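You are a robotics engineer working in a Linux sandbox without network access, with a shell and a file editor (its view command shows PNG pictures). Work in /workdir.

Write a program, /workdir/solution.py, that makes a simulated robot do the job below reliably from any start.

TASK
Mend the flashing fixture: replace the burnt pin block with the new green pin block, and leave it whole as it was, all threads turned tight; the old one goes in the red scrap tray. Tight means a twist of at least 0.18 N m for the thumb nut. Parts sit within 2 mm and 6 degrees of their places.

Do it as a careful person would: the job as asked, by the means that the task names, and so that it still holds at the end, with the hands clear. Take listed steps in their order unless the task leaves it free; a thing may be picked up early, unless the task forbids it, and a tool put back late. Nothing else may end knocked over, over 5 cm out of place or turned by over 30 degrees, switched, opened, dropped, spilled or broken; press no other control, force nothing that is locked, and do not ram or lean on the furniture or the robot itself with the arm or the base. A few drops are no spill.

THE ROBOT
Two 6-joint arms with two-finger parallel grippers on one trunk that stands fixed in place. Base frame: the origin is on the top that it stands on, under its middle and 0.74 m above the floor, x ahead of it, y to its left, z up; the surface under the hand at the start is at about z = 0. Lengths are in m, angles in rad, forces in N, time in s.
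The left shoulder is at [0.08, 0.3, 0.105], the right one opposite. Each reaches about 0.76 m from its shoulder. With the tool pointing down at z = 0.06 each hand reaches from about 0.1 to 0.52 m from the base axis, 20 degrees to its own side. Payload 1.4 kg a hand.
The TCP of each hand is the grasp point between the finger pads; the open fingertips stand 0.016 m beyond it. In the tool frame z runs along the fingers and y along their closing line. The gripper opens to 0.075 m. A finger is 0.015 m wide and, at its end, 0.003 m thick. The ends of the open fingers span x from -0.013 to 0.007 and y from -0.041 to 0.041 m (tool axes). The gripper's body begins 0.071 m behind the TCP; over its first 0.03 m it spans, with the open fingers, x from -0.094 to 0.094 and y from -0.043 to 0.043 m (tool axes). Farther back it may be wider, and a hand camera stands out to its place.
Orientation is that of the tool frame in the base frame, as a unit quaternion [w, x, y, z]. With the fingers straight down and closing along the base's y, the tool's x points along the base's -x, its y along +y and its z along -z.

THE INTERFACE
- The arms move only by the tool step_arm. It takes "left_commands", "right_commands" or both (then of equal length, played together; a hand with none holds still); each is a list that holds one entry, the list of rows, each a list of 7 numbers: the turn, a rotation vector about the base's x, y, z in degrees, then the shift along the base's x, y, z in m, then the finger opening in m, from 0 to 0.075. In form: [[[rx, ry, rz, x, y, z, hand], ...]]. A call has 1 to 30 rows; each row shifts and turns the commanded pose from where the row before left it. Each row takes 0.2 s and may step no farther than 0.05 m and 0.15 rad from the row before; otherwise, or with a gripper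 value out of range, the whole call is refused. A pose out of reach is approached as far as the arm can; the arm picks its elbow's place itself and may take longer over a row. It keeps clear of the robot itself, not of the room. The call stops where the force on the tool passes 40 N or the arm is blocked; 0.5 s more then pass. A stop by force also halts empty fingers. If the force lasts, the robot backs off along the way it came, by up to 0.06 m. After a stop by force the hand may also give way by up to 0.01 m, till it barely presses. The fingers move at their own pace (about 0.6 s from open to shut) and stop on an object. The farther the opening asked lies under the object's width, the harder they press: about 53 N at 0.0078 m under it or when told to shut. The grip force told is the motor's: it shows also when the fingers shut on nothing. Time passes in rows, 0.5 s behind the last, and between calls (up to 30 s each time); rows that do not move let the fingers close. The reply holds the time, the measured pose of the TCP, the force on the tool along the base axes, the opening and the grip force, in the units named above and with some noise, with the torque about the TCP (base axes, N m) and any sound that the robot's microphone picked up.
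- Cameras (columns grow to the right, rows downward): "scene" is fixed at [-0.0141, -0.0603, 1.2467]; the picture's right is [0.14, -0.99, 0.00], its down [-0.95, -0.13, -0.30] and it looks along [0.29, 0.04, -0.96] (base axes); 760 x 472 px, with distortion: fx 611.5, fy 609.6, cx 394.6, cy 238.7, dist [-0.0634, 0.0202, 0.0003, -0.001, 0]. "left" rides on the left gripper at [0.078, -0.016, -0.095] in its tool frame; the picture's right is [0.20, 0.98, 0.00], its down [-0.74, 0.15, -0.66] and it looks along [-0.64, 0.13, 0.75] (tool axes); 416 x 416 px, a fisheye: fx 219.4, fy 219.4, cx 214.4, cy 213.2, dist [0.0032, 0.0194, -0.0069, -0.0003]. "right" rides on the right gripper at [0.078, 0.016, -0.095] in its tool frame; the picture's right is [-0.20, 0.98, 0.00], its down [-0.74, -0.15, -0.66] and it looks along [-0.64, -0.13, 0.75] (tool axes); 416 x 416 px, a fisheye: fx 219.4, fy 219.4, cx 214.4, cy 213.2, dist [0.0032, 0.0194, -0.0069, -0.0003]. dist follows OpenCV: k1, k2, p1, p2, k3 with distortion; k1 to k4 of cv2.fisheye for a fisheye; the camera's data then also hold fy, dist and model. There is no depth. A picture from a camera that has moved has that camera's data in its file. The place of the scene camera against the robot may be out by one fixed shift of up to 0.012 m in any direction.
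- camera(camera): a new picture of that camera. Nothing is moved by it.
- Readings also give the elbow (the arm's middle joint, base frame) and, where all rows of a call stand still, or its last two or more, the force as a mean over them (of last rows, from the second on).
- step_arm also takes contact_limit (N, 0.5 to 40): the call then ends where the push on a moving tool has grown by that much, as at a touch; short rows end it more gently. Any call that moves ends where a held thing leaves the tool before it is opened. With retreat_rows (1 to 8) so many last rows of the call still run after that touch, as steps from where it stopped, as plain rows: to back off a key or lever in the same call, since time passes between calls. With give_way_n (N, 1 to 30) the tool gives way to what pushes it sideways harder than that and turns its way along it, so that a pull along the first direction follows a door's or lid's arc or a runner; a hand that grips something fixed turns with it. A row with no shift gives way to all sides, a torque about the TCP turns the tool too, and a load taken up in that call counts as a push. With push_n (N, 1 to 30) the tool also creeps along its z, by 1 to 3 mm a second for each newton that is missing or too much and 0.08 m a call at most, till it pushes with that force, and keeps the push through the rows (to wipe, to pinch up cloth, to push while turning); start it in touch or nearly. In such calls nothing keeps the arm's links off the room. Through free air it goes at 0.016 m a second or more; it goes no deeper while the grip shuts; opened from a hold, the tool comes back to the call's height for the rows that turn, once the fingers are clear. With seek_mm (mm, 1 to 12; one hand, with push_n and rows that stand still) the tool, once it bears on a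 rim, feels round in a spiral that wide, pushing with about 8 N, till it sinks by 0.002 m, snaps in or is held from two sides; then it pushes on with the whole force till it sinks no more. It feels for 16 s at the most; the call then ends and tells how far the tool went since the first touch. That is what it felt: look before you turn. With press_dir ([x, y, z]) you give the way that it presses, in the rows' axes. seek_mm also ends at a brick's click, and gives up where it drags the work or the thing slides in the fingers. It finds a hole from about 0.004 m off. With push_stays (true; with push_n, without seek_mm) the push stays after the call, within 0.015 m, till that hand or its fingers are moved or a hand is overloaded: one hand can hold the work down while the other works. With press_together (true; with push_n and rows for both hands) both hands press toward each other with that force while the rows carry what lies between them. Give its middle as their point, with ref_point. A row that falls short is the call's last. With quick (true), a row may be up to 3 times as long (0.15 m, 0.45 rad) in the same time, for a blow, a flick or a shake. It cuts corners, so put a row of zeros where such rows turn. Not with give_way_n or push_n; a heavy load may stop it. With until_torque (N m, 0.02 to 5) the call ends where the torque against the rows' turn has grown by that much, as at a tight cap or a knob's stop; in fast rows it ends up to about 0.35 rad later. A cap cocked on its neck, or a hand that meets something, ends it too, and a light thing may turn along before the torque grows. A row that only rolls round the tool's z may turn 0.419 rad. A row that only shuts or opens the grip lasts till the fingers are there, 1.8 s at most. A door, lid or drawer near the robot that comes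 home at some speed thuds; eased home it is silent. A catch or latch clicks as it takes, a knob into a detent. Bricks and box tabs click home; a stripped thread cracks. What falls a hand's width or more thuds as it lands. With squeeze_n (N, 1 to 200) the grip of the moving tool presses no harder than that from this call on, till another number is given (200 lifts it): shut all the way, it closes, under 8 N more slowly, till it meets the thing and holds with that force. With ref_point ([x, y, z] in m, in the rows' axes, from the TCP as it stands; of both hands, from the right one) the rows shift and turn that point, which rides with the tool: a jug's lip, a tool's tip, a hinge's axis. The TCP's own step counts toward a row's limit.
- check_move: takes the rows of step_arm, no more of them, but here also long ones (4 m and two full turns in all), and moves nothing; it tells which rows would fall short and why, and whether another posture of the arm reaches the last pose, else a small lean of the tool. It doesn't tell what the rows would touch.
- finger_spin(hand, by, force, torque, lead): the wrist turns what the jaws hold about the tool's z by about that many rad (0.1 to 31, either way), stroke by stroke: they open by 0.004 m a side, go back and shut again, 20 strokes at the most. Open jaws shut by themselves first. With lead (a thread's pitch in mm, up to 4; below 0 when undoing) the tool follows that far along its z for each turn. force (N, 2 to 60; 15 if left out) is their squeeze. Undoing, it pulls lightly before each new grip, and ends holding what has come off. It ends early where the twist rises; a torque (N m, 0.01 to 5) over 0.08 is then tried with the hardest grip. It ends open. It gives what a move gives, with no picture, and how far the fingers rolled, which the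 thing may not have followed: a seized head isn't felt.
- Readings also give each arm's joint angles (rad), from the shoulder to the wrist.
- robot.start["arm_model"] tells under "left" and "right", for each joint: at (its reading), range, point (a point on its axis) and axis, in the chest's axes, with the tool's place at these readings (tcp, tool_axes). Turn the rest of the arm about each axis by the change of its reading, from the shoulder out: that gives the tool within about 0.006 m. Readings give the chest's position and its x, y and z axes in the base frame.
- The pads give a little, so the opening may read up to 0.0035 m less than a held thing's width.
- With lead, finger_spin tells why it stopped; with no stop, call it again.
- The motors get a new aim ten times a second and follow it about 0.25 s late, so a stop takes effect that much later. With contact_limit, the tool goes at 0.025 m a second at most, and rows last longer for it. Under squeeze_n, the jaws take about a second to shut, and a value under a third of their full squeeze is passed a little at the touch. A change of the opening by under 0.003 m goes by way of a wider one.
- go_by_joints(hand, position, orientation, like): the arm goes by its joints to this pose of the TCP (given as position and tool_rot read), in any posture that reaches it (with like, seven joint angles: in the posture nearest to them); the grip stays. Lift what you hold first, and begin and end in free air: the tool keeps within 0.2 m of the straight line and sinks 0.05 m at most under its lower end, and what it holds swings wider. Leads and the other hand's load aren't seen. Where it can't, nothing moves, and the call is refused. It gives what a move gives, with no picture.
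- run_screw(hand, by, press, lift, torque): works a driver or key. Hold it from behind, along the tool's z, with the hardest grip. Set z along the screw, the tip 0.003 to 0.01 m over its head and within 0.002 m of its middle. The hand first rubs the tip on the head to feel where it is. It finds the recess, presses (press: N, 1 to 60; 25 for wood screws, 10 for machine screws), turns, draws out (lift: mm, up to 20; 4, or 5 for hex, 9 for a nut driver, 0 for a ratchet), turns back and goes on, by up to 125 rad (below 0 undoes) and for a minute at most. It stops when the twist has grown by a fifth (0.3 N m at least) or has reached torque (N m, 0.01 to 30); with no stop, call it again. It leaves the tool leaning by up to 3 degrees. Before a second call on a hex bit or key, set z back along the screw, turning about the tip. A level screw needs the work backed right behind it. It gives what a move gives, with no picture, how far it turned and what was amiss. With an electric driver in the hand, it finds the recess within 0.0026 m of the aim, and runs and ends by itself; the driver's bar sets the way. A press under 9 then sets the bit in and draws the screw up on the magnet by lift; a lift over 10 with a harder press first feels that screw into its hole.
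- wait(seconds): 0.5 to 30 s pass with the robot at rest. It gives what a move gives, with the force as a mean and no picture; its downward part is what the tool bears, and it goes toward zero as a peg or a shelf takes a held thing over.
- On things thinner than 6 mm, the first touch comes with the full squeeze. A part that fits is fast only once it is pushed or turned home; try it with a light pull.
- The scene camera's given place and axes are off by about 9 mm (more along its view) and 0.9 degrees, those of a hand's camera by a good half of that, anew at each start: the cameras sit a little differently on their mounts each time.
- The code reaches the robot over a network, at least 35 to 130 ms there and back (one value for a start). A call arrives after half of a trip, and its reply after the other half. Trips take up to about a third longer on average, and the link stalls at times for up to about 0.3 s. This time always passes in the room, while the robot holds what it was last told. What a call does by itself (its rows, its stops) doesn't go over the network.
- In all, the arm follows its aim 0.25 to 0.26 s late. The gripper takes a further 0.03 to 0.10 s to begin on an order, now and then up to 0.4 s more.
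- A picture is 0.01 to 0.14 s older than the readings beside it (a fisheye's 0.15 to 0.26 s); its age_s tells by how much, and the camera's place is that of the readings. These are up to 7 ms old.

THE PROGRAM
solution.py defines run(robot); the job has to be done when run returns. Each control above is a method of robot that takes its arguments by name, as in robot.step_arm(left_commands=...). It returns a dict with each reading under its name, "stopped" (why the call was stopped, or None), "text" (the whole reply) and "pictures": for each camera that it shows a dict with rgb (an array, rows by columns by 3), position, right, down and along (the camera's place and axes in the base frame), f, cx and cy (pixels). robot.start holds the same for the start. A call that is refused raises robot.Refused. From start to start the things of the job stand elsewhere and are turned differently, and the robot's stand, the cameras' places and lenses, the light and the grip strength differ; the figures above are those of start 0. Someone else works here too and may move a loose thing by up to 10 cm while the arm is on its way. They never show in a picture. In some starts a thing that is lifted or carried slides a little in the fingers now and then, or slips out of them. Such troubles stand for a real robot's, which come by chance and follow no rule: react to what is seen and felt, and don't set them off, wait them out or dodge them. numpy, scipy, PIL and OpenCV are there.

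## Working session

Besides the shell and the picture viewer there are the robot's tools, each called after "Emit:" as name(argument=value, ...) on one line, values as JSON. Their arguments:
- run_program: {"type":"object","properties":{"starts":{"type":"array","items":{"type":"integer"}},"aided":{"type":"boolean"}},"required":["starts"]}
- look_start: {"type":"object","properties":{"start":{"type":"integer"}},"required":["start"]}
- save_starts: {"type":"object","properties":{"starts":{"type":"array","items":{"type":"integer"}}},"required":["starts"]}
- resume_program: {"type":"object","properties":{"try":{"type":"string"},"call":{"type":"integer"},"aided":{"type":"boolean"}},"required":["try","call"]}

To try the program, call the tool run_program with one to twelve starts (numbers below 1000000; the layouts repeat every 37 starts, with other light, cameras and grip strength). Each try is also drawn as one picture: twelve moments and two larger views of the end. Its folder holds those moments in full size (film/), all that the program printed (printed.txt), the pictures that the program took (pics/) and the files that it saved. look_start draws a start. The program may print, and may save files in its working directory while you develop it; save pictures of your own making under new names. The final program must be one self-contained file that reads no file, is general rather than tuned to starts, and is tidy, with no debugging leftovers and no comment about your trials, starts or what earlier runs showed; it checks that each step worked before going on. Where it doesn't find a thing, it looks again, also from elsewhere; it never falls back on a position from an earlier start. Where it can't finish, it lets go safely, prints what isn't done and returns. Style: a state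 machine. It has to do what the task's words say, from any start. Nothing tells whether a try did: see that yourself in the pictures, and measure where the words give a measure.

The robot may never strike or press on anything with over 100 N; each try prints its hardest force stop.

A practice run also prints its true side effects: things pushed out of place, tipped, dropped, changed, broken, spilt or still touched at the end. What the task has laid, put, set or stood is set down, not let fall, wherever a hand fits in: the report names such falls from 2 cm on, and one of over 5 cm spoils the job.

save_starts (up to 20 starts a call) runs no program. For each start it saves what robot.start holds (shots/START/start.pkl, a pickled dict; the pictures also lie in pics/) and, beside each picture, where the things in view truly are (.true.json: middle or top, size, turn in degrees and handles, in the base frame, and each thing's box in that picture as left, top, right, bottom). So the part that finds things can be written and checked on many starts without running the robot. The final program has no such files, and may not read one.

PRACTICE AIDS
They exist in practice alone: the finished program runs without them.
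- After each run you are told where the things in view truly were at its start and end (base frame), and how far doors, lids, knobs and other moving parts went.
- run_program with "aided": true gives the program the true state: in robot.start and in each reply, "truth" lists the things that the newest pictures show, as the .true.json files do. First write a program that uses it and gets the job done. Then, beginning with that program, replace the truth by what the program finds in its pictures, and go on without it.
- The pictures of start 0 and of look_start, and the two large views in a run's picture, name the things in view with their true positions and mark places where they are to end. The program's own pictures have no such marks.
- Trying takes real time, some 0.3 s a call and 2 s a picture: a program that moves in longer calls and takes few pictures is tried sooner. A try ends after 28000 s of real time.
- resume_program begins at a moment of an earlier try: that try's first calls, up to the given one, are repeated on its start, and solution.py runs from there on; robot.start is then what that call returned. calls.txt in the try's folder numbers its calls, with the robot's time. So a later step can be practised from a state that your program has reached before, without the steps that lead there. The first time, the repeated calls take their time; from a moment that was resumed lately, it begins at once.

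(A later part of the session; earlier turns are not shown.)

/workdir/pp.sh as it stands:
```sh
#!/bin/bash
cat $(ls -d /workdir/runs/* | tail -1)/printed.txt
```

```bash
/workdir/pp.sh | head -42
```

```text
F [292.59  38.11   0.  ] 0.023505154670697994 0.8755364806866953
mount 0.875 [-0.61  3.98  2.6  -0.05 -0.    0.03]
left 0.8404423380726699 633 [-7.33  0.29  1.05  1.12  0.02 -1.66]
mount 0.9416666666666667 [-0.59  3.95  2.68 -0.09 -0.03  0.04]
left 0.8892405063291139 632 [ 0.24  3.46 -1.65  0.12  0.35  1.41]
mount 0.9583333333333334 [-0.6   3.95  2.66 -0.11 -0.02  0.06]
mount 0.8833333333333333 [-1.02  1.57  2.08 -0.11 -0.04  0.03]
right 0.7057851239669422 605 [-8.52  1.25  0.12 -0.89 -2.59  0.18]
mount 0.9833333333333333 [-1.03  1.46  2.02 -0.17 -0.05  0.03]
right 0.8450479233226837 626 [-0.11 -3.4  -0.96 -0.2   0.12 -0.98]
mount 0.9916666666666667 [-0.96  1.41  2.09 -0.2  -0.08  0.03]
 tool [201.5   9.1  31.1] tilt [-0.1  0.3] yaw 20.6 read-aim [-1.1  1.1  1.2] F [-0.1 -0.4  1.2] M [-0.05  0.02  0.04] g 0.0 36.1 None
  bear 0.95 148 [-1.   -1.86  0.26 -0.51  0.06  0.24]
0.022 tool [203.1   8.8  22. ] tilt [-0.1  0.2] yaw 20.5 read-aim [0.5 0.7 0. ] F [-0.1  1.   1.6] M [-0.03  0.02 -0.02] g 0.0 35.4 None
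0.019 tool [203.3   9.1  18.8] tilt [0.1 0.1] yaw 20.4 read-aim [ 0.8  1.  -0.2] F [-0.8 -0.4  0.8] M [-0.02  0.02  0.02] g 0.0 35.9 None
0.016 tool [203.2   8.9  17.7] tilt [0.  0.2] yaw 20.4 read-aim [0.7 0.8 1.7] F [0.  1.  6.2] M [-0.04 -0.09  0.04] g 0.0 35.3 None
0.013 tool [202.9   8.9  17.2] tilt [0.3 0.5] yaw 20.3 read-aim [0.4 0.8 4.2] F [ 2.2  1.5 13.3] M [ 0.   -0.15  0.04] g 0.0 35.5 None
0.01 tool [202.    8.9  16.6] tilt [0.4 0.5] yaw 20.3 read-aim [-0.5  0.8  6.6] F [ 2.5  0.1 19.1] M [ 0.01 -0.22  0.02] g 0.0 35.7 None
0.007 tool [202.1   8.7  16. ] tilt [0.6 0.8] yaw 20.1 read-aim [-0.4  0.7  9.1] F [ 2.1  0.4 22.2] M [-0.03 -0.23  0.07] g 0.0 35.7 None
0.004 tool [200.7   7.4  14.8] tilt [0.2 1.1] yaw 20.0 read-aim [-1.8 -0.5 10.9] F [ 2.4  0.6 24.6] M [ 0.02 -0.29  0.03] g 0.0 35.8 None
0.01 tool [201.8   9.2  16.7] tilt [0.5 0.9] yaw 20.1 read-aim [-0.7  1.1  6.8] F [ 0.1 -0.6 15.7] M [ 0.   -0.16  0.01] g 0.0 36.1 None
0.016 tool [202.3   9.6  18. ] tilt [0.5 0.7] yaw 20.3 read-aim [-0.2  1.5  2. ] F [-1.5 -1.9  3.8] M [ 0.04 -0.02 -0.02] g 0.0 35.4 None
0.022 tool [204.   10.   20.3] tilt [0.5 0.3] yaw 20.2 read-aim [ 1.4  1.9 -1.7] F [-0.2 -1.4 -1.5] M [0.   0.01 0.01] g 0.0 35.8 None
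 tool [203.7   9.4  26.6] tilt [0.2 0.5] yaw 20.3 read-aim [ 1.1  1.3 -3.4] F [ 0.5  0.3 -1.3] M [ 0.02 -0.03 -0.01] g 0.0 35.5 None
stopped in row 7 (right hand): the force on the tool changed by as much as was asked; the commanded pose now lies on the row's line, as far along as the tool got
 tool [204.2   9.   18.5] tilt [0.1 0.6] yaw 20.1 read-aim [0. 0. 0.] F [-1.1 -2.8  0.2] M [-0.02  0.02  0.01] g 0.0 35.9 stopped in row 7 (right hand): the force on the tool changed by as much as was asked; the commanded pose now lies on the row's line, as far along as the tool got
 1.655, 1.016, 1.518, 0.654]
right_elbow: [0.1358, -0.1791, 0.3389]
right joints allow a turn about the tool's z of: [1.396, -2.793]
chest position: [0.0001, -0.0001, 0.1048]
chest axes: [[1.0, 0.0, 0.0], [0.0, 1.0, 0.0], [0.0, 0.0, 1.0]]
stopped in row 7 (right hand): the force on the tool changed by as much as was asked; the commanded pose now lies on the row's line, as far along as the tool got
 tool [202.8   8.1  26.8] tilt [ 0.1 -0.1] yaw 20.1 read-aim [ 0.2  0.  -3.2] F [ 1.3 -0.3 -1.8] M [0.04 0.   0.03] g 0.0 35.4 None
  bear 0.77 551 [ 1.05  1.99  0.19  0.5  -0.24 -1.03]
 tool [292.6 -18.   93.6] tilt [-0.1 -0. ] yaw 45.2 read-aim [-0.1 -0.1 -1.4] F [1.8 3.1 0.3] M [0.02 0.   0.  ] g 0.0499 0.0 None
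  bear 0.78 511 [-0.47 -0.58  0.13 -0.22 -0.01  0.44]
 tool [292.1 -18.6  93.7] tilt [-0.3 -0. ] yaw 45.7 read-aim [-0.1 -0.1 -1.4] F [1.8 3.1 0.3] M [0.02 0.   0.  ] g 0.0499 0.0 None
 tool [292.4 -18.3  94.9] tilt [-0.   0.2] yaw 45.1 read-aim [-0.2 -0.4 -0.1] F [-0.2 -1.1 -0.3] M [-0.03 -0.02  0.03] g 0.0499 0.0 None
 tool [292.6 -17.5  76.5] tilt [0.1 0. ] yaw 44.9 read-aim [ 0.   0.4 -0.5] F [1.4 1.9 0.5] M [-0.04  0.01  0.03] g 0.0499 0.1 None
  bear 0.66 475 [ 0.11 -0.91  0.73  0.02  0.01  0.38]
 tool [292.8 -18.4  77.2] tilt [0.1 0. ] yaw 45.3 read-aim [ 0.   0.4 -0.5] F [1.4 1.9 0.5] M [-0.04  0.01  0.03] g 0.0499 0.1 None
 tool [292.8 -18.4  77.2] tilt [0.1 0. ] yaw 45.3 read-aim [ 0.1 -0.5  0.2] F [1.4 1.9 0.5] M [-0.04  0.01  0.03] g 0.0499 0.1 None
```

```bash
cd /workdir; ls; wc -l dev/src/*.py dev/*.py; cat dev/src/a_geometry.py dev/src/b_shapes.py
```

```text
crop.py
dev
mont.py
pics
pp.sh
runs
shots
solution.py
start0
v
   96 dev/src/a_geometry.py
  112 dev/src/b_shapes.py
  275 dev/src/c_pictures.py
  226 dev/src/d_arm.py
   73 dev/core.py
   41 dev/ex1.py
   25 dev/harness.py
   18 dev/lib.py
   29 dev/rob.py
    8 dev/t1.py
  151 dev/vis.py
 1054 total
import cv2
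import numpy as np
from scipy.ndimage import gaussian_filter1d
from scipy.spatial.transform import Rotation

# ---------------------------------------------------------------- geometry

DOWN = np.diag([-1.0, 1.0, -1.0])  # tool pointing down, closing along y
UP = np.array([0.0, 0.0, 1.0])
DEG = np.pi / 180


class Trouble(Exception):
    """A step did not come out as it should."""


def rot(vector):
    return Rotation.from_rotvec(vector).as_matrix()


def rotvec(matrix):
    return Rotation.from_matrix(matrix).as_rotvec()


def rot_z(angle):
    return rot(UP * angle)


def pose(position=(0, 0, 0), turn=None):
    result = np.eye(4)
    result[:3, 3] = position
    if turn is not None:
        result[:3, :3] = turn
    return result


def flat_pose(x, y, z=0.0, yaw=0.0):
    return pose((x, y, z), rot_z(yaw))


def inv(frame):
    return pose(-frame[:3, :3].T @ frame[:3, 3], frame[:3, :3].T)


def apply(frame, points):
    return np.asarray(points) @ frame[:3, :3].T + frame[:3, 3]


def moved(frame, step):
    """The frame shifted by step[:3] and turned about its own origin by step[3:]."""
    return pose(frame[:3, 3] + step[:3], rot(step[3:]) @ frame[:3, :3])


def raised(frame, height):
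    return pose(UP * height) @ frame


def gap(goal, frame):
    """The step that takes frame to goal."""
    return np.r_[goal[:3, 3] - frame[:3, 3], rotvec(goal[:3, :3] @ frame[:3, :3].T)]


def yaw_of(frame):
    return np.arctan2(frame[1, 0] - frame[0, 1], frame[0, 0] + frame[1, 1])


def tilt_of(frame):
    return np.arccos(np.clip(frame[2, 2], -1, 1))


def levelled(frame, z):
    return flat_pose(frame[0, 3], frame[1, 3], z, yaw_of(frame))


def wrap(angle, period=2 * np.pi):
    return (angle + period / 2) % period - period / 2


def norm(vectors):
    return np.linalg.norm(vectors, axis=-1)


def unit(vectors):
    return vectors / (norm(vectors)[..., None] + 1e-12)


def squared_up(matrix):
    u, _, vt = np.linalg.svd(matrix)
    return u @ vt


def spread(*sigmas):
    """Covariance of a step, from three shifts in mm and three turns in degrees."""
    return np.diag((np.array(sigmas) * np.repeat([1e-3, DEG], 3)) ** 2)


# ---------------------------------------------------------------- shapes

class Box:
    """An upright box in a part's frame."""

    def __init__(self, half, z0, z1, at=(0, 0), bevel=0.0, drawn=True):
        self.lo = np.array([at[0] - half[0], at[1] - half[1], z0])
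        self.hi = np.array([at[0] + half[0], at[1] + half[1], z1])
        self.bevel, self.drawn = bevel, drawn
        axes, rows = np.eye(3), []
        for k in range(3):
            i, j = (k + 1) % 3, (k + 2) % 3
            count = max(2, round((self.hi[k] - self.lo[k]) / 0.002))
            for si, sj in ((-1, -1), (-1, 1), (1, -1), (1, 1)):
                corner = np.where(axes[i] * si + axes[j] * sj > 0, self.hi, self.lo)
                for t in np.arange(1, count) / count:
                    point = corner + axes[k] * t * (self.hi[k] - self.lo[k])
                    rows.append((point, axes[k], axes[i] * si, axes[j] * sj))
        self.samples = [np.array(column) for column in zip(*rows)]

    def edges(self, eye):
        return facing_edges(eye, *self.samples, self.bevel)

    def hides(self, eye, points, grow):
        way = points - eye
        way[np.abs(way) < 1e-9] = 1e-9
        a, b = (self.lo - grow - eye) / way, (self.hi + grow - eye) / way
        enter, leave = np.minimum(a, b).max(1), np.maximum(a, b).min(1)
        return (enter < leave) & (enter < 1) & (leave > 0)


class Cylinder:
    """An upright cylinder in a part's frame."""

    def __init__(self, radius, z0, z1, at=(0, 0), drawn=True):
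        self.radius, self.z0, self.z1, self.drawn = radius, z0, z1, drawn
        self.at = np.array([at[0], at[1], 0.0])
        out = circle(max(12, int(2 * np.pi * radius / 0.0015)))
        ring, ups = self.at + out * radius, np.tile(UP, (len(out), 1))
        out = np.vstack([out, out])
        self.samples = [np.vstack([ring + UP * z1, ring + UP * z0]), np.cross(UP, out), out,
                        np.vstack([ups, -ups])]

    def edges(self, eye):
        found = [facing_edges(eye, *self.samples, 0.0)]
        side = (eye - self.at)[:2]
        heights = np.arange(self.z0 + 0.001, self.z1 - 0.0005, 0.002)
        if norm(side) > 2 * self.radius:
            for sign in (-1, 1):
                angle = np.arctan2(side[1], side[0]) + sign * np.arccos(self.radius / norm(side))
                out = np.tile([np.cos(angle), np.sin(angle), 0], (len(heights), 1))
                found.append((self.at + out * self.radius + np.outer(heights, UP),
                              np.tile(UP, (len(heights), 1)), out, np.ones(len(heights), bool)))
        return [np.concatenate(column) for column in zip(*found)]

    def hides(self, eye, points, grow):
        way, eye = points - eye, eye - self.at
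        way[np.abs(way) < 1e-9] = 1e-9
        a, b = (self.z0 - grow - eye[2]) / way[:, 2], (self.z1 + grow - eye[2]) / way[:, 2]
        enter, leave = np.maximum(np.minimum(a, b), 0), np.minimum(np.maximum(a, b), 1)
        nearest = np.clip(-(way[:, :2] @ eye[:2]) / (way[:, :2] ** 2).sum(1), enter, leave)
        return (enter < leave) & (norm(eye[:2] + nearest[:, None] * way[:, :2]) < self.radius + grow)


def circle(count):
    angles = np.linspace(0, 2 * np.pi, count, endpoint=False)
    return np.column_stack([np.cos(angles), np.sin(angles), np.zeros(count)])


def facing_edges(eye, points, along, face_a, face_b, bevel):
    """Edge points that face the eye: place, direction, outward normal, whether on the outline."""
    view = unit(eye - points)
    a, b = (view * face_a).sum(1), (view * face_b).sum(1)
    out = unit(np.cross(along, view))
    out *= np.sign((out * (face_a + face_b)).sum(1))[:, None]
    rim = (a > 0) != (b > 0)
    keep = rim | ((a > 0.15) & (b > 0.15))
    points = points + bevel * (np.where(rim[:, None], out, unit(face_a + face_b)) - face_a - face_b)
    return points[keep], along[keep], out[keep], rim[keep]


class Shape:
    """Solids of one colour."""

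    def __init__(self, hue, *solids):
        self.hue, self.solids = hue, solids


STUD_Y = 0.056
BASE = Shape("blue", Box((0.045, 0.08), 0, 0.018, bevel=0.0015))
PLATE = Shape("tan", Box((0.025, 0.072), 0, 0.006))
BRIDGE = Shape("red", Box((0.011, 0.07), 0.007, 0.019, bevel=0.0005))
NUT = Shape("brass", Cylinder(0.013, 0, 0.014))
GREEN = Shape("green", Box((0.021, 0.021), 0, 0.014))
TRAY = Shape("red", Box((0.055, 0.055), 0, 0.028, bevel=0.003))

# A finger in the tool frame: z, x of its far edge, its thickness. The near edge is straight.
FINGER = np.array([[0.016, -0.0057, 0.0026], [0.0, -0.0202, 0.0055], [-0.012, -0.0312, 0.0077],
                   [-0.025, -0.0429, 0.0132], [-0.05, -0.0655, 0.0237], [-0.06, -0.074, 0.026]])
FINGER_NEAR = 0.0057
FINGER_TIP = 0.016


def finger_edges(z, opening, side):
    """Points at heights z on a finger's outer, near and far edge."""
    far, thick = (np.interp(-z, -FINGER[:, 0], FINGER[:, k]) for k in (1, 2))
    slope = np.clip(0.002 - z, 0, None) * 0.062
    near = np.full(len(z), FINGER_NEAR)
    return [np.column_stack([x, side * (opening / 2 + y), z])
            for x, y in ((near, thick), (near, slope), (far, slope))]
```

```bash
cd /workdir; cat dev/src/c_pictures.py
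```

```text
# ---------------------------------------------------------------- pictures

# Hue angle, its tolerance and the least saturation, in white-balanced log colour.
HUES = {"blue": (140, 45, 0.12), "tan": (-75, 35, 0.2), "brass": (-70, 35, 0.2),
        "red": (-5, 35, 0.35), "green": (-150, 35, 0.3)}


class Picture:
    """One picture with its lens, balanced on the grey of the bench mat."""

    def __init__(self, shot):
        self.rgb = np.asarray(shot["rgb"])
        self.size = np.array(self.rgb.shape[1::-1])
        self.focal = np.array([shot["f"], shot.get("fy", shot["f"])])
        self.centre = np.array([shot["cx"], shot["cy"]])
        self.dist = np.array(shot.get("dist", np.zeros(5)), float)
        self.fisheye = shot.get("model") == "fisheye"
        self.told = pose(shot["position"],
                         squared_up(np.column_stack([shot["right"], shot["down"], shot["along"]])))
        self.camera = self.told
        self.pixels = np.stack(np.meshgrid(*map(np.arange, self.size)), -1)
        self.clear = ((self.pixels > 1) & (self.pixels < self.size - 2)).all(-1)
        if self.fisheye:
            self.clear &= norm(self.pixels - self.centre) < 1.04 * self.focal[0]
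        self.image = self.rgb.astype(np.float32) / self.mat_colour().astype(np.float32)
        logs = np.log(cv2.GaussianBlur(self.image, (0, 0), 0.7) + 0.06)
        self.chroma = logs[..., [0, 2]] - logs[..., 1:2]
        self.maps = {}

    def mat_colour(self):
        pixels = self.pixels[::4, ::4][self.clear[::4, ::4]]
        spots = self.on_plane(pixels, 0.0)
        colours = cv2.blur(self.rgb, (3, 3))[pixels[:, 1], pixels[:, 0]] + 1.0
        keep = ((spots[:, 0] > 0) & (spots[:, 0] < 0.43) & (np.abs(spots[:, 1]) < 0.45)
                & (colours.min(1) > 45) & (colours.max(1) < 245))
        colours = colours[keep] if keep.sum() > 50 else colours
        chroma = np.log(colours[:, [0, 2]] / colours[:, 1:2])
        mode = np.median(chroma, 0)
        for width in (0.2, 0.1, 0.05):
            weights = np.exp(-0.5 * (norm(chroma - mode) / width) ** 2) + 1e-9
            mode = np.average(chroma, 0, weights)
        return np.average(colours[:, 1], 0, weights) * np.exp([mode[0], 0, mode[1]])

    def project(self, points):
        """Pixels of points given in the camera's frame."""
        x, y, z, k = points[..., 0], points[..., 1], points[..., 2], self.dist
        if self.fisheye:
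            radius = np.hypot(x, y) + 1e-12
            angle = np.minimum(np.arctan2(radius, z), 1.5)
            q = angle * angle
            gain = angle * (1 + q * (k[0] + q * (k[1] + q * (k[2] + q * k[3])))) / radius
            return np.stack([x * gain, y * gain], -1) * self.focal + self.centre
        x, y = x / z, y / z
        q = x * x + y * y
        gain = 1 + q * (k[0] + q * (k[1] + q * k[4]))
        return np.stack([x * gain + 2 * k[2] * x * y + k[3] * (q + 2 * x * x),
                         y * gain + 2 * k[3] * x * y + k[2] * (q + 2 * y * y)], -1) * self.focal + self.centre

    def where(self, points):
        """Pixels of points given on the bench."""
        return self.project(apply(inv(self.camera), points))

    def on_plane(self, pixels, z):
        """Where the rays through these pixels meet the level plane at height z."""
        aim = goal = (pixels - self.centre) / self.focal
        for _ in range(6):
            angle = norm(aim)[..., None]
            rays = np.concatenate([unit(aim) * np.sin(angle), np.cos(angle)] if self.fisheye
                                  else [aim, np.ones_like(angle)], -1)
            aim = aim + goal - (self.project(rays) - self.centre) / self.focal
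        rays = rays @ self.camera[:3, :3].T
        return self.camera[:3, 3] + rays * (z - self.camera[2, 3]) / np.minimum(rays[..., 2:], -1e-3)

    def mask_hand(self, mount, opening):
        """Leave out the pixels that the hand covers."""
        covered = np.zeros(self.clear.shape, np.uint8)
        for side in (-1, 1):
            pixels = self.project(apply(inv(mount), finger_edges(FINGER[:, 0], opening, side)))
            for k in range(len(FINGER) - 1):
                corners = np.round(pixels[:, k:k + 2].reshape(-1, 2)).astype(np.int32)
                cv2.fillConvexPoly(covered, cv2.convexHull(corners), 1)
        body = [[FINGER_NEAR, y, -0.058] for y in np.linspace(-0.2, 0.2, 21)]
        line = self.project(apply(inv(mount), body))
        line = np.vstack([line, [[2000, 2000], [-2000, 2000]]])
        cv2.fillPoly(covered, [np.round(line).astype(np.int32)], 1)
        self.clear &= cv2.dilate(covered, np.ones((3, 3))) == 0

    def hue(self, name):
        """How surely each pixel has this colour, from 0 to 1."""
        if name not in self.maps:
            middle, tolerance, least = HUES[name]
            off = np.abs(wrap(np.arctan2(self.chroma[..., 1], self.chroma[..., 0]) / DEG - middle, 360))
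            sure = np.clip((tolerance - off) / 15 + 0.5, 0, 1) * np.clip(norm(self.chroma) / least - 0.5, 0, 1)
            if name == "brass":
                sure = np.maximum(sure, np.clip((self.rgb[..., :2].min(-1) - 225.0) / 20, 0, 1))
            self.maps[name] = sure.astype(np.float32)
        return self.maps[name]

    def sees(self, pixels):
        index = np.clip(np.round(pixels), 0, self.size - 1).astype(int)
        return self.clear[index[..., 1], index[..., 0]]


def sample(image, pixels):
    pixels = np.clip(pixels, -1, 5000).astype(np.float32)
    return cv2.remap(image, pixels[..., 0], pixels[..., 1], cv2.INTER_LINEAR, borderMode=cv2.BORDER_REPLICATE)


def hidden(eye, points, parts, skip=None):
    """Which points lie behind one of the parts, given as (shape, frame)."""
    result = np.zeros(len(points), bool)
    for shape, frame in parts:
        back = inv(frame)
        for solid in shape.solids:
            if solid is not skip:
                result |= solid.hides(apply(back, eye), apply(back, points), 0.0008)
    return result


def outline(eye, parts, others=()):
    """Edge points of the parts that can be seen from eye, with their colours."""
    found = []
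    for index, (shape, frame) in enumerate(parts):
        rest = list(parts[:index]) + list(parts[index + 1:]) + list(others)
        for solid in shape.solids:
            if solid.drawn:
                points, along, out, rim = solid.edges(apply(inv(frame), eye))
                points = apply(frame, points)
                ahead = points + unit(eye - points) * 0.003
                keep = ~(hidden(eye, ahead, rest) | hidden(eye, ahead, [(shape, frame)], solid))
                found.append((points[keep], along[keep] @ frame[:3, :3].T, out[keep] @ frame[:3, :3].T,
                              rim[keep], np.full(keep.sum(), shape.hue)))
    return [np.concatenate(column) for column in zip(*found)]


def across(picture, frame, points, along, out):
    """Pixels of edge points, and their outward normals in the picture."""
    pixels = picture.project(apply(frame, points))
    tangent = picture.project(apply(frame, points + along * 1e-4)) - pixels
    normals = unit(tangent[:, ::-1] * [-1, 1])
    outward = picture.project(apply(frame, points + out * 1e-4)) - pixels
    return pixels, normals * np.where((normals * outward).sum(1) < 0, -1, 1)[:, None]


def best_peaks(offsets, slope, merit, reach):
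    """The best peak of each profile of slopes, to a fraction of a pixel, and its score."""
    middle = slope[:, 6:-6]
    score = merit * (middle >= slope[:, 5:-7]) * (middle > slope[:, 7:-5]) * (middle > 0.02)
    score = score * np.minimum(middle / 0.15, 1) * np.exp(-0.5 * (offsets[6:-6] / reach) ** 2)
    rows, best = np.arange(len(score)), score.argmax(1)
    a, b, c = (slope[rows, best + k] for k in (5, 6, 7))
    fraction = np.clip(0.25 * (a - c) / np.minimum(a - 2 * b + c, -1e-9), -0.5, 0.5)
    return offsets[best + 6] + fraction, score[rows, best]


def find_edges(picture, pixels, normals, rim, hues, reach):
    """How far along its normal each edge really lies, and how well it shows."""
    offsets = np.arange(-reach - 3, reach + 3.01, 0.5)
    lines = pixels[:, None] + offsets[:, None] * normals[:, None]
    change = gaussian_filter1d(sample(picture.image, lines), 1.2, axis=1, order=1) * 2
    light = change.mean(2)
    slope = np.sqrt(light ** 2 + 3 * ((change - light[..., None]) ** 2).mean(2))
    own = np.zeros(slope.shape)
    for hue in set(hues):
        own[hues == hue] = sample(picture.hue(hue), lines[hues == hue])
    inside, outside = (own[:, 2:-10] + own[:, 3:-9]) / 2, (own[:, 10:-2] + own[:, 9:-3]) / 2
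    merit = (0.1 + inside) * np.where(rim[:, None], 1.15 - outside, 0.5 * (0.15 + outside))
    return best_peaks(offsets, slope, merit * picture.sees(lines[:, 2:-10]) * picture.sees(lines[:, 10:-2]), reach)


def adjust(picture, place, step, prior, points, normals, goal, score, reach):
    """Robust least squares on the step that brings the points onto their edges."""
    def errors(x):
        return (picture.project(apply(place(x), points)) * normals).sum(1) - goal

    error = errors(step)
    slopes = np.column_stack([(errors(step + 1e-5 * axis) - error) / 1e-5 for axis in np.eye(6)])
    stiffness = np.linalg.inv(prior)
    for width in reach * np.array([1, 0.6, 0.4, 0.3, 0.25, 0.25]):
        weights = np.minimum(3 * score, 1) / (1 + (error / width) ** 2) ** 2 / (0.5 * reach ** 2)
        information = slopes.T @ (slopes * weights[:, None]) + stiffness
        step = step - np.linalg.solve(information, slopes.T @ (weights * error) + stiffness @ step)
        error = errors(step)
    return step, np.linalg.inv(information), (np.abs(error) < 1) & (score > 0.05)


class Fit:
    """The step, within the prior, that lays the parts' edges on those of the picture.

    place(step) is the parts' frame in the camera's. quality is the share of the outline in
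    view that was met, count the number of its points.
    """

    def __init__(self, picture, place, prior, parts, others=(), step=None, reaches=(6, 4, 3, 2, 2)):
        self.step = np.zeros(6) if step is None else step
        self.covariance, self.quality, self.count = prior, 0.0, 0
        for reach in reaches:
            frame = place(self.step)
            points, along, out, rim, hues = outline(inv(frame)[:3, 3], parts, others)
            pixels, normals = across(picture, frame, points, along, out)
            keep = (picture.sees(pixels + 2 * normals) & picture.sees(pixels - 2 * normals) & (rim | (reach <= 3)))
            points, pixels, normals, rim, hues = (x[keep] for x in (points, pixels, normals, rim, hues))
            if rim.sum() < 10:
                self.quality, self.count = 0.0, 0
                return
            shift, score = find_edges(picture, pixels, normals, rim, hues, reach)
            self.step, self.covariance, met = adjust(picture, place, self.step, prior, points, normals,
                                                     (pixels * normals).sum(1) + shift, score, reach)
            self.quality, self.count = met[rim].mean(), int(rim.sum())
        self.pixels, self.met = picture.project(apply(place(self.step), points)), met


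def search(picture, frame, parts, reach, yaws, others=(), grain=0.002):
    """The place near frame, on its level, where the parts' colours fit best: score and frame."""
    ticks = np.arange(-reach, reach + 1e-6, grain)
    shifts = np.array([[x, y, 0] for x in ticks for y in ticks])
    eye, best = picture.camera[:3, 3], (-1.0, frame)
    for yaw in yaws:
        turned = moved(frame, np.r_[0, 0, 0, UP * yaw])
        points, _, out, rim, hues = outline(eye, [(shape, turned @ at) for shape, at in parts], others)
        total, count = np.zeros(len(shifts)), np.zeros(len(shifts))
        for hue in set(hues[rim]):
            pick = np.flatnonzero(rim & (hues == hue))[::max(1, rim.sum() // 60)]
            inner, outer = (picture.where(points[pick] + side * 1.2 * grain * out[pick] + shifts[:, None])
                            for side in (-1, 1))
            seen = picture.sees(inner) & picture.sees(outer)
            total += (seen * (sample(picture.hue(hue), inner) - sample(picture.hue(hue), outer))).sum(1)
            count += (0.25 + 0.75 * seen).sum(1)
        scores = total / np.maximum(count, 1)
        if scores.max() > best[0]:
            best = (scores.max(), pose(shifts[scores.argmax()]) @ turned)
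    return best


def blobs(picture, hue, z, least, most):
    """Middles of the patches of this colour over the bench whose area (m²) lies in the range."""
    cell = 0.002
    grid = np.stack(np.meshgrid(np.arange(0.05, 0.58, cell), np.arange(-0.45, 0.45, cell), [z], indexing="ij"), -1)[:, :, 0]
    pixels = picture.where(grid)
    patch = ((sample(picture.hue(hue), pixels) > 0.5) & picture.sees(pixels)).astype(np.uint8)
    patch = cv2.morphologyEx(patch, cv2.MORPH_OPEN, np.ones((3, 3)))
    _, _, stats, middles = cv2.connectedComponentsWithStats(patch)
    return [grid[0, 0] + cell * np.array([middles[k, 1], middles[k, 0], 0])
            for k in np.argsort(-stats[:, 4]) if k and least < stats[k, 4] * cell ** 2 < most]


def fit_mount(picture, mount, opening):
    """The camera's true place in the tool frame, from the fingers' outline; None if unclear."""
    def place(x):
        return inv(mount) @ moved(np.eye(4), x)

    heights = np.arange(0.015, -0.04, -0.002)
    points, along, out = [], [], []
    for side in (-1, 1):
        edges, beyond = finger_edges(heights, opening, side), finger_edges(heights + 1e-4, opening, side)
        for k, sign in ((0, 1), (2, -1)):
            points += list(edges[k])
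            along += list(unit(beyond[k] - edges[k]))
            out += [[0, side * sign, 0]] * len(heights)
        points += [[FINGER_NEAR, side * (opening / 2 + 0.0012), FINGER_TIP]] * 4
        along += [[0, 1, 0]] * 4
        out += [[0, 0, 1]] * 4
    points, along, out = np.array(points), np.array(along), np.array(out)
    grey, step = picture.image.mean(2), np.zeros(6)
    for reach in (30, 20, 12, 8, 5, 3, 2, 2):
        pixels, normals = across(picture, place(step), points, along, out)
        offsets = np.arange(-reach - 3, reach + 3.01, 0.5)
        lines = sample(grey, pixels[:, None] + offsets[:, None] * normals[:, None])
        slope = gaussian_filter1d(lines, 1.2, axis=1, order=1) * 2
        shift, score = best_peaks(offsets, slope, np.clip((0.8 - lines[:, 1:-11]) / 0.3, 0, 1), reach)
        step, _, met = adjust(picture, place, step, spread(6, 6, 6, 0.3, 0.3, 0.3), points, normals,
                              (pixels * normals).sum(1) + shift, score, reach)
    return (inv(place(step)) if met.mean() > 0.7 else None), met.mean()
```

```bash
cd /workdir; cat dev/src/d_arm.py; cat dev/lib.py dev/harness.py dev/ex1.py dev/t1.py solution.py
```

```text
# ---------------------------------------------------------------- arms

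class Chain:
    """Kinematics of one arm, in the base frame."""

    def __init__(self, start, hand):
        model = start["arm_model"][hand]
        chest = pose(start["chest position"], squared_up(np.array(start["chest axes"]).T))
        used = norm(np.array(model["axis"])) > 0.5
        self.zero, self.limits = np.array(model["at"])[used], np.array(model["range"])[used]
        self.points = apply(chest, np.array(model["point"])[used])
        self.axes = unit(np.array(model["axis"])[used] @ chest[:3, :3].T)
        self.tool = chest @ pose(model["tcp"], squared_up(np.array(model["tool_axes"]).T))

    def forward(self, joints):
        """The tool's frame and its Jacobian."""
        frame, axes, points = np.eye(4), [], []
        for point, axis, turn in zip(self.points, self.axes, rot(self.axes * (joints - self.zero)[:, None])):
            axes.append(frame[:3, :3] @ axis)
            points.append(apply(frame, point))
            frame = frame @ pose(point - turn @ point, turn)
        frame = frame @ self.tool
        return frame, np.vstack([np.cross(axes, frame[:3, 3] - np.array(points)).T, np.array(axes).T])

    def bearing(self, position):
        way = position[:2] - self.points[0, :2]
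        return np.arctan2(way[1], way[0])

    def heading(self, tool):
        """The tool's turn about the vertical, counted so that the wrist never has to pass its stop."""
        bearing = self.bearing(tool[:3, 3])
        return bearing + wrap(yaw_of(tool[:3, :3] @ DOWN) - bearing)

    def solve(self, tool):
        """Joint angles for this tool frame, and whether they reach it."""
        joints, bearing = self.zero.copy(), self.bearing(tool[:3, 3])
        joints[0] = bearing * self.axes[0, 2]
        joints[5] = (self.heading(tool) - bearing) * self.axes[5, 2]
        for _ in range(25):
            frame, jacobian = self.forward(joints)
            error = gap(tool, frame)
            if np.abs(error).max() < 1e-4:
                return joints, True
            step = np.linalg.solve(jacobian.T @ jacobian + 1e-5 * np.eye(6), jacobian.T @ error)
            joints = joints + step * min(1, 0.4 / np.abs(step).max())
        return joints, False

    def slack(self, tool):
        """How far the joints stay from their stops; below zero if out of reach."""
        joints, reached = self.solve(tool)
        return min((joints - self.limits[:, 0]).min(), (self.limits[:, 1] - joints).min()) if reached else -1.0


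def tool_at(position, yaw, lean=0.0):
    """A tool frame that points down, turned by yaw and leaning away from its camera by lean."""
    return pose(position, rot_z(yaw) @ rot([0, -lean, 0]) @ DOWN)


class Link:
    """The robot and its newest readings."""

    def __init__(self, robot):
        self.robot, self.reply = robot, robot.start

    def call(self, name, **arguments):
        try:
            self.reply = getattr(self.robot, name)(**arguments)
        except self.robot.Refused as refusal:
            raise Trouble(f"{name} was refused: {refusal}")
        return self.reply

    def shot(self, camera):
        return self.robot.camera(camera=camera)["pictures"][camera]


class Arm:
    """One arm. It learns from its pictures how far the true tool lies from the readings."""

    # The error is that of six joint offsets, a fixed shift, and a part that changes as it moves.
    WANDER = spread(1.8, 1.8, 1.8, 0.5, 0.5, 0.5)
    PLAY = spread(0.6, 0.6, 0.6, 0.2, 0.2, 0.2)

    def __init__(self, link, hand):
        start = link.robot.start
        self.link, self.hand = link, hand
        self.side = 1 if hand == "left" else -1
        self.chain = Chain(start, hand)
        self.home = self.aim = self.last_look = self.reading()
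        self.opening = 0.075
        camera = Picture(start["pictures"][hand]).told
        self.told_mount = self.mount = inv(self.reading()) @ camera
        self.state = np.zeros(15)
        self.doubt = np.diag(np.r_[np.array([1, 0.7, 0.7, 2.5, 2.5, 2.5]) * DEG, 0.02, 0.02, 0.003, np.zeros(6)] ** 2)
        self.doubt[9:, 9:] = self.WANDER

    def read(self, name):
        return np.array(self.link.reply[f"{self.hand}_{name}"], float)

    def reading(self):
        return pose(self.read("position"), Rotation.from_quat(np.roll(self.read("tool_rot"), -1)).as_matrix())

    def error_map(self, reading):
        jacobian = self.chain.forward(self.chain.solve(reading)[0])[1]
        return np.hstack([jacobian, np.eye(6)[:, :3], np.eye(6)])

    def kept(self, reading):
        """How much of the error seen in the last picture still holds at this reading."""
        step = gap(reading, self.last_look)
        return np.exp(-norm(step[:3]) / 0.25 - norm(step[3:]) / 2.0)

    def error(self, reading):
        return self.error_map(reading) @ (self.state * np.repeat([1, self.kept(reading)], [9, 6]))

    def tool(self):
        """The best guess of where the tool truly is."""
        reading = self.reading()
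        return moved(reading, self.error(reading))

    def reading_for(self, tool):
        reading = tool
        for _ in range(2):
            reading = moved(tool, -self.error(reading))
        return reading

    def slack(self, tool):
        return self.chain.slack(self.reading_for(tool))

    def reachable(self, tool, margin=3 * DEG):
        """The tool frame, leaning outward as little as is needed to reach it; None if out of reach."""
        bearing = self.chain.bearing(tool[:3, 3])
        for lean in np.arange(0, 41, 2.5) * DEG:
            leaning = moved(tool, np.array([0, 0, 0, np.sin(bearing), -np.cos(bearing), 0]) * lean)
            if self.slack(leaning) > margin:
                return leaning
        return None

    # Looking

    def look(self):
        """A picture from the hand, with the camera's place as well as it is known."""
        reading, keep = self.reading(), self.kept(self.reading())
        fade = np.repeat([1, keep], [9, 6])
        self.state, self.doubt = self.state * fade, self.doubt * np.outer(fade, fade)
        self.doubt[9:, 9:] += (1 - keep ** 2) * self.WANDER + self.PLAY
        self.last_look = reading
        picture = Picture(self.link.shot(self.hand))
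        picture.mask_hand(self.mount, float(self.read("opening")))
        picture.camera = self.tool() @ self.mount
        return picture

    def tool_doubt(self):
        errors = self.error_map(self.reading())
        return errors @ self.doubt @ errors.T

    def take_bearings(self, picture, parts, others=(), least=0.55):
        """Correct the tool's place by parts whose places are known."""
        tool, prior = self.tool(), self.tool_doubt()

        def place(step):
            return inv(moved(tool, step) @ self.mount)

        fit = Fit(picture, place, prior, parts, others)
        if fit.quality < 0.75:
            reach = np.clip(3.5 * np.sqrt(prior[0, 0] + prior[1, 1]), 0.008, 0.05)
            middle = parts[0][1]
            _, seen = search(picture, middle, [(shape, inv(middle) @ at) for shape, at in parts], reach,
                             np.array([-3, 0, 3]) * DEG, others)
            again = Fit(picture, place, prior, parts, others, gap(middle @ inv(seen) @ tool, tool),
                        reaches=(8, 6, 4, 3, 2, 2))
            fit = max(fit, again, key=lambda f: f.quality)
        fit.good = fit.quality >= least and fit.count >= 30
        if fit.good:
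            gain = self.doubt @ self.error_map(self.reading()).T @ np.linalg.inv(prior)
            self.state = self.state + gain @ fit.step
            self.doubt = self.doubt - gain @ (prior - fit.covariance) @ gain.T
            picture.camera = self.tool() @ self.mount
        return fit

    # Moving

    def play(self, steps, **options):
        """Run rows, given as steps; returns why they ended early, or None."""
        for first in range(0, len(steps), 30):
            rows = [[*map(float, step[3:] / DEG), *map(float, step[:3]), float(self.opening)]
                    for step in steps[first:first + 30]]
            reply = self.link.call("step_arm", **{f"{self.hand}_commands": [rows]}, **options)
            if reply["stopped"] or "out of reach" in reply["text"]:
                self.aim = self.reading()
                return reply["stopped"] or "out of reach"
            for step in steps[first:first + 30]:
                self.aim = moved(self.aim, step)
        return None

    def path(self, start, goal, pace):
        """Steps from one reading to another."""
        ends = []
        for frame in (start, goal):
            yaw = self.chain.heading(frame)
            ends.append(np.r_[frame[:3, 3], yaw, rotvec(frame[:3, :3] @ DOWN @ rot_z(-yaw))])
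        way = ends[1] - ends[0]
        count = int(np.ceil(max(norm(way[:3]) / pace, (abs(way[3]) + norm(way[4:])) / min(0.13, 8 * pace), 1)))
        frames = [pose(x[:3], rot(x[4:]) @ rot_z(x[3]) @ DOWN) for x in np.linspace(ends[0], ends[1], count + 1)]
        return [gap(after, before) for before, after in zip(frames, frames[1:])]

    def move(self, *tools, pace=0.025, **options):
        """Go through these true tool frames; returns why it ended early, or None."""
        readings = [self.aim] + [self.reading_for(tool) for tool in tools]
        steps = [step for a, b in zip(readings, readings[1:]) for step in self.path(a, b, pace)]
        return self.play(steps + [np.zeros(6)], **options)

    def settle(self, tool, within=0.0007, tries=5):
        """Work the tool onto this frame against the joints' friction."""
        goal = self.reading_for(tool)
        for _ in range(tries):
            error = gap(goal, self.reading())
            if norm(error[:3]) < within and norm(error[3:]) < 1.2 * DEG:
                break
            self.play(self.path(self.aim, moved(self.aim, 0.7 * error), 0.01))
        self.aim = goal

    def grip(self, opening, **options):
        self.opening = opening
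        self.play([np.zeros(6)] * 3, **options)
        return float(self.read("opening"))


import glob,pickle,sys,time,json
from PIL import Image
SRC=''.join(open(f).read() for f in sorted(glob.glob('/workdir/dev/src/*.py')))
open('/tmp/built.py','w').write(SRC)
exec(compile(SRC,'/tmp/built.py','exec'))
np.set_printoptions(precision=2,suppress=True,linewidth=200)
def draw(pic,fits,S=2):
    im=cv2.resize(pic.rgb,None,fx=S,fy=S,interpolation=cv2.INTER_CUBIC)
    for f in fits:
        if hasattr(f,'pixels'):
            for p,g in zip(f.pixels,f.met): cv2.circle(im,tuple(np.round((p+.5)*S-.5).astype(int).tolist()),1,(0,255,0) if g else (255,0,255),-1)
    return im
def truths(i):
    d={}
    for c in('scene','left','right'):
        for x in json.load(open(f'/workdir/shots/{i}/pics/000_{c}.true.json'))['things']:
            if 'centre' in x: d[x['name']]=x
    return d
"""Development wrapper: logs every call, and can replay a log."""
import pickle,os
class Logged:
    def __init__(s,robot):
        s.robot=robot; s.start=robot.start; s.Refused=robot.Refused; s.log=[('start',{},robot.start)]
    def __getattr__(s,name):
        if name.startswith('__'): raise AttributeError(name)
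        def f(**k):
            r=getattr(s.robot,name)(**k); s.log.append((name,k,r)); return r
        return f
    def save(s): pickle.dump(s.log,open('log.pkl','wb'))
    def truth(s,name):
        for e in s.log[::-1]:
            t=e[-1].get('truth')
            if t:
                t=[x for x in (t['things'] if isinstance(t,dict) else t) if x['name']==name and 'centre' in x]
                if t: return t
    def dump(s,obj,name):
        class P(pickle.Pickler):
            def persistent_id(_,o): return 'robot' if o is s else None
        with open(name,'wb') as f: P(f).dump(obj)
    def load(s,name):
        class U(pickle.Unpickler):
            def persistent_load(_,p): return s
        return U(open(name,'rb')).load()
from lib import *
from harness import *
def fixture(F,*names):
    d={'base':(BASE,pose()),'plate':(PLATE,pose([0,0,.034])),'bridge':(BRIDGE,pose([0,0,.04])),'nut+':(NUT,pose([0,.056,.059])),'nut-':(NUT,pose([0,-.056,.059]))}
    return [(d[n][0],F@d[n][1]) for n in (names or d)]
def show(a,tag=''):
    T=a.tool(); print(tag,'tool',(T[:3,3]*1000).round(1),'tilt',(rotvec(T[:3,:3]@DOWN@rot_z(-a.chain.heading(T)))[:2]/DEG).round(1),'yaw',round(a.chain.heading(T)/DEG,1),'read-aim',(gap(a.reading(),a.aim)[:3]*1000).round(1),'F',a.read('wrist_force'),'M',a.read('ft_torque'),'g',a.link.reply[a.hand+'_opening'],a.read('gripper_force'),a.link.reply['stopped'])
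def start(robot):
    link=Link(robot); arms={h:Arm(link,h) for h in('left','right')}
    pic=Picture(robot.start['pictures']['scene'])
    F=max([search(pic,flat_pose(*b[:2]),fixture(np.eye(4)),.024,np.arange(-9,10,3)*DEG,grain=.003) for b in blobs(pic,'red',.055,8e-4,6e-3)],key=lambda x:x[0])[1]
    f=Fit(pic,lambda x:inv(pic.camera)@moved(F,x),spread(5,5,.01,.01,.01,3),fixture(np.eye(4)),reaches=(3,2,2)); F=levelled(moved(F,f.step),0); print('F',F[:3,3]*1000,yaw_of(F)/DEG,f.quality)
    for a in arms.values():
        shots=[]
        for p,yaw in(([-.06,.11*a.side,.125],-a.side*30),([.02,.05*a.side,.125],0),([0,.03*a.side,.12],-a.side*80)):
            a.move(a.reachable(tool_at(apply(F,p),yaw*DEG))); pic=a.look(); shots.append(pic)
            if len(shots)==1:
                m,q=fit_mount(pic,a.mount,float(a.read('opening'))); print('mount',q,None if m is None else gap(m,a.told_mount)*([1e3]*3+[57.3]*3))
                if m is not None: a.mount=m
                continue
            f=a.take_bearings(pic,fixture(F)); print(a.hand,f.quality,f.count,f.step*([1e3]*3+[57.3]*3))
            m,q=fit_mount(pic,a.mount,float(a.read('opening'))); print('mount',q,None if m is None else gap(m,a.told_mount)*([1e3]*3+[57.3]*3))
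        a.move(a.home)
    return link,arms,F
def go(robot):
    link,arms,F=start(robot)
    a=arms['right']; n=apply(F,[0,-.056,0]); 
    def bear(): f=a.take_bearings(a.look(),fixture(F)); print('  bear',round(f.quality,2),f.count,f.step*([1e3]*3+[57.3]*3))
    # touch the top of the base
    p=apply(F,[-.09,-.03,0]); a.opening=0.0
    a.move(tool_at(p+UP*.12,20*DEG),tool_at(p+UP*.03,20*DEG)); show(a); bear()
    for z in(.022,.019,.016,.013,.010,.007,.004,.01,.016,.022): a.move(tool_at(p+UP*z,20*DEG)); show(a,z)
    a.move(tool_at(p+UP*.03,20*DEG)); show(a); print(a.move(tool_at(p+UP*.005,20*DEG),pace=.003,contact_limit=4)); show(a); print(link.reply['text'][-400:])
    a.move(tool_at(p+UP*.03,20*DEG)); show(a)
    a.opening=.05
    a.move(tool_at(p+UP*.11,20*DEG),tool_at(n+UP*.11,45*DEG)); bear()
    for z in(.095,.077):
        T=tool_at(n+UP*z,45*DEG); a.move(T); a.settle(T); show(a); bear(); show(a); a.settle(T); show(a)
    robot.dump((link,arms,F),'state.pkl'); print('calls',len(robot.log)-1)
    for k in range(3):
        r=link.call('finger_spin',hand='right',by=-12.6,force=20,lead=-1.0); print(r['text'].split('right_elbow')[1]); show(a); bear(); show(a); print(robot.truth('thumb nut'))
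from lib import *
PARTS=[(BASE,pose()),(PLATE,pose([0,0,.034])),(BRIDGE,pose([0,0,.04])),(NUT,pose([0,.056,.059])),(NUT,pose([0,-.056,.059]))]
for i in range(27):
    st=pickle.load(open(f'../shots/{i}/start.pkl','rb')); pic=Picture(st['pictures']['scene']); tr=truths(i); t=time.time(); o=[]
    for name,hue,z,lo,hi,parts,reach,yaws,gr in(('nest plate','red',.055,8e-4,6e-3,PARTS,.024,np.arange(-9,10,3)*DEG,.003),('green pin block','green',.01,3e-4,3e-3,[(GREEN,pose())],.015,np.arange(0,90,10)*DEG,.003),('red scrap tray','red',.015,3e-3,.02,[(TRAY,pose())],.024,np.arange(0,90,6)*DEG,.004)):
        c=sorted([search(pic,flat_pose(*b[:2]),parts,reach,yaws,grain=gr) for b in blobs(pic,hue,z,lo,hi)],key=lambda x:-x[0])
        o.append(f"{name[:5]} {np.array([x[0] for x in c[:3]])} "+(f"{((c[0][1][:2,3]-tr[name]['centre'][:2])*1000).round()} {wrap(yaw_of(c[0][1])/DEG-tr[name]['yaw'],90):.0f}" if c and name in tr else '-'))
    print(i,' | '.join(o),round(time.time()-t,1))
import sys; sys.path.insert(0,'/workdir/dev')
import ex1
def run(robot):
    r=ex1.Logged(robot)
    try: ex1.go(r)
    finally: r.save()
```

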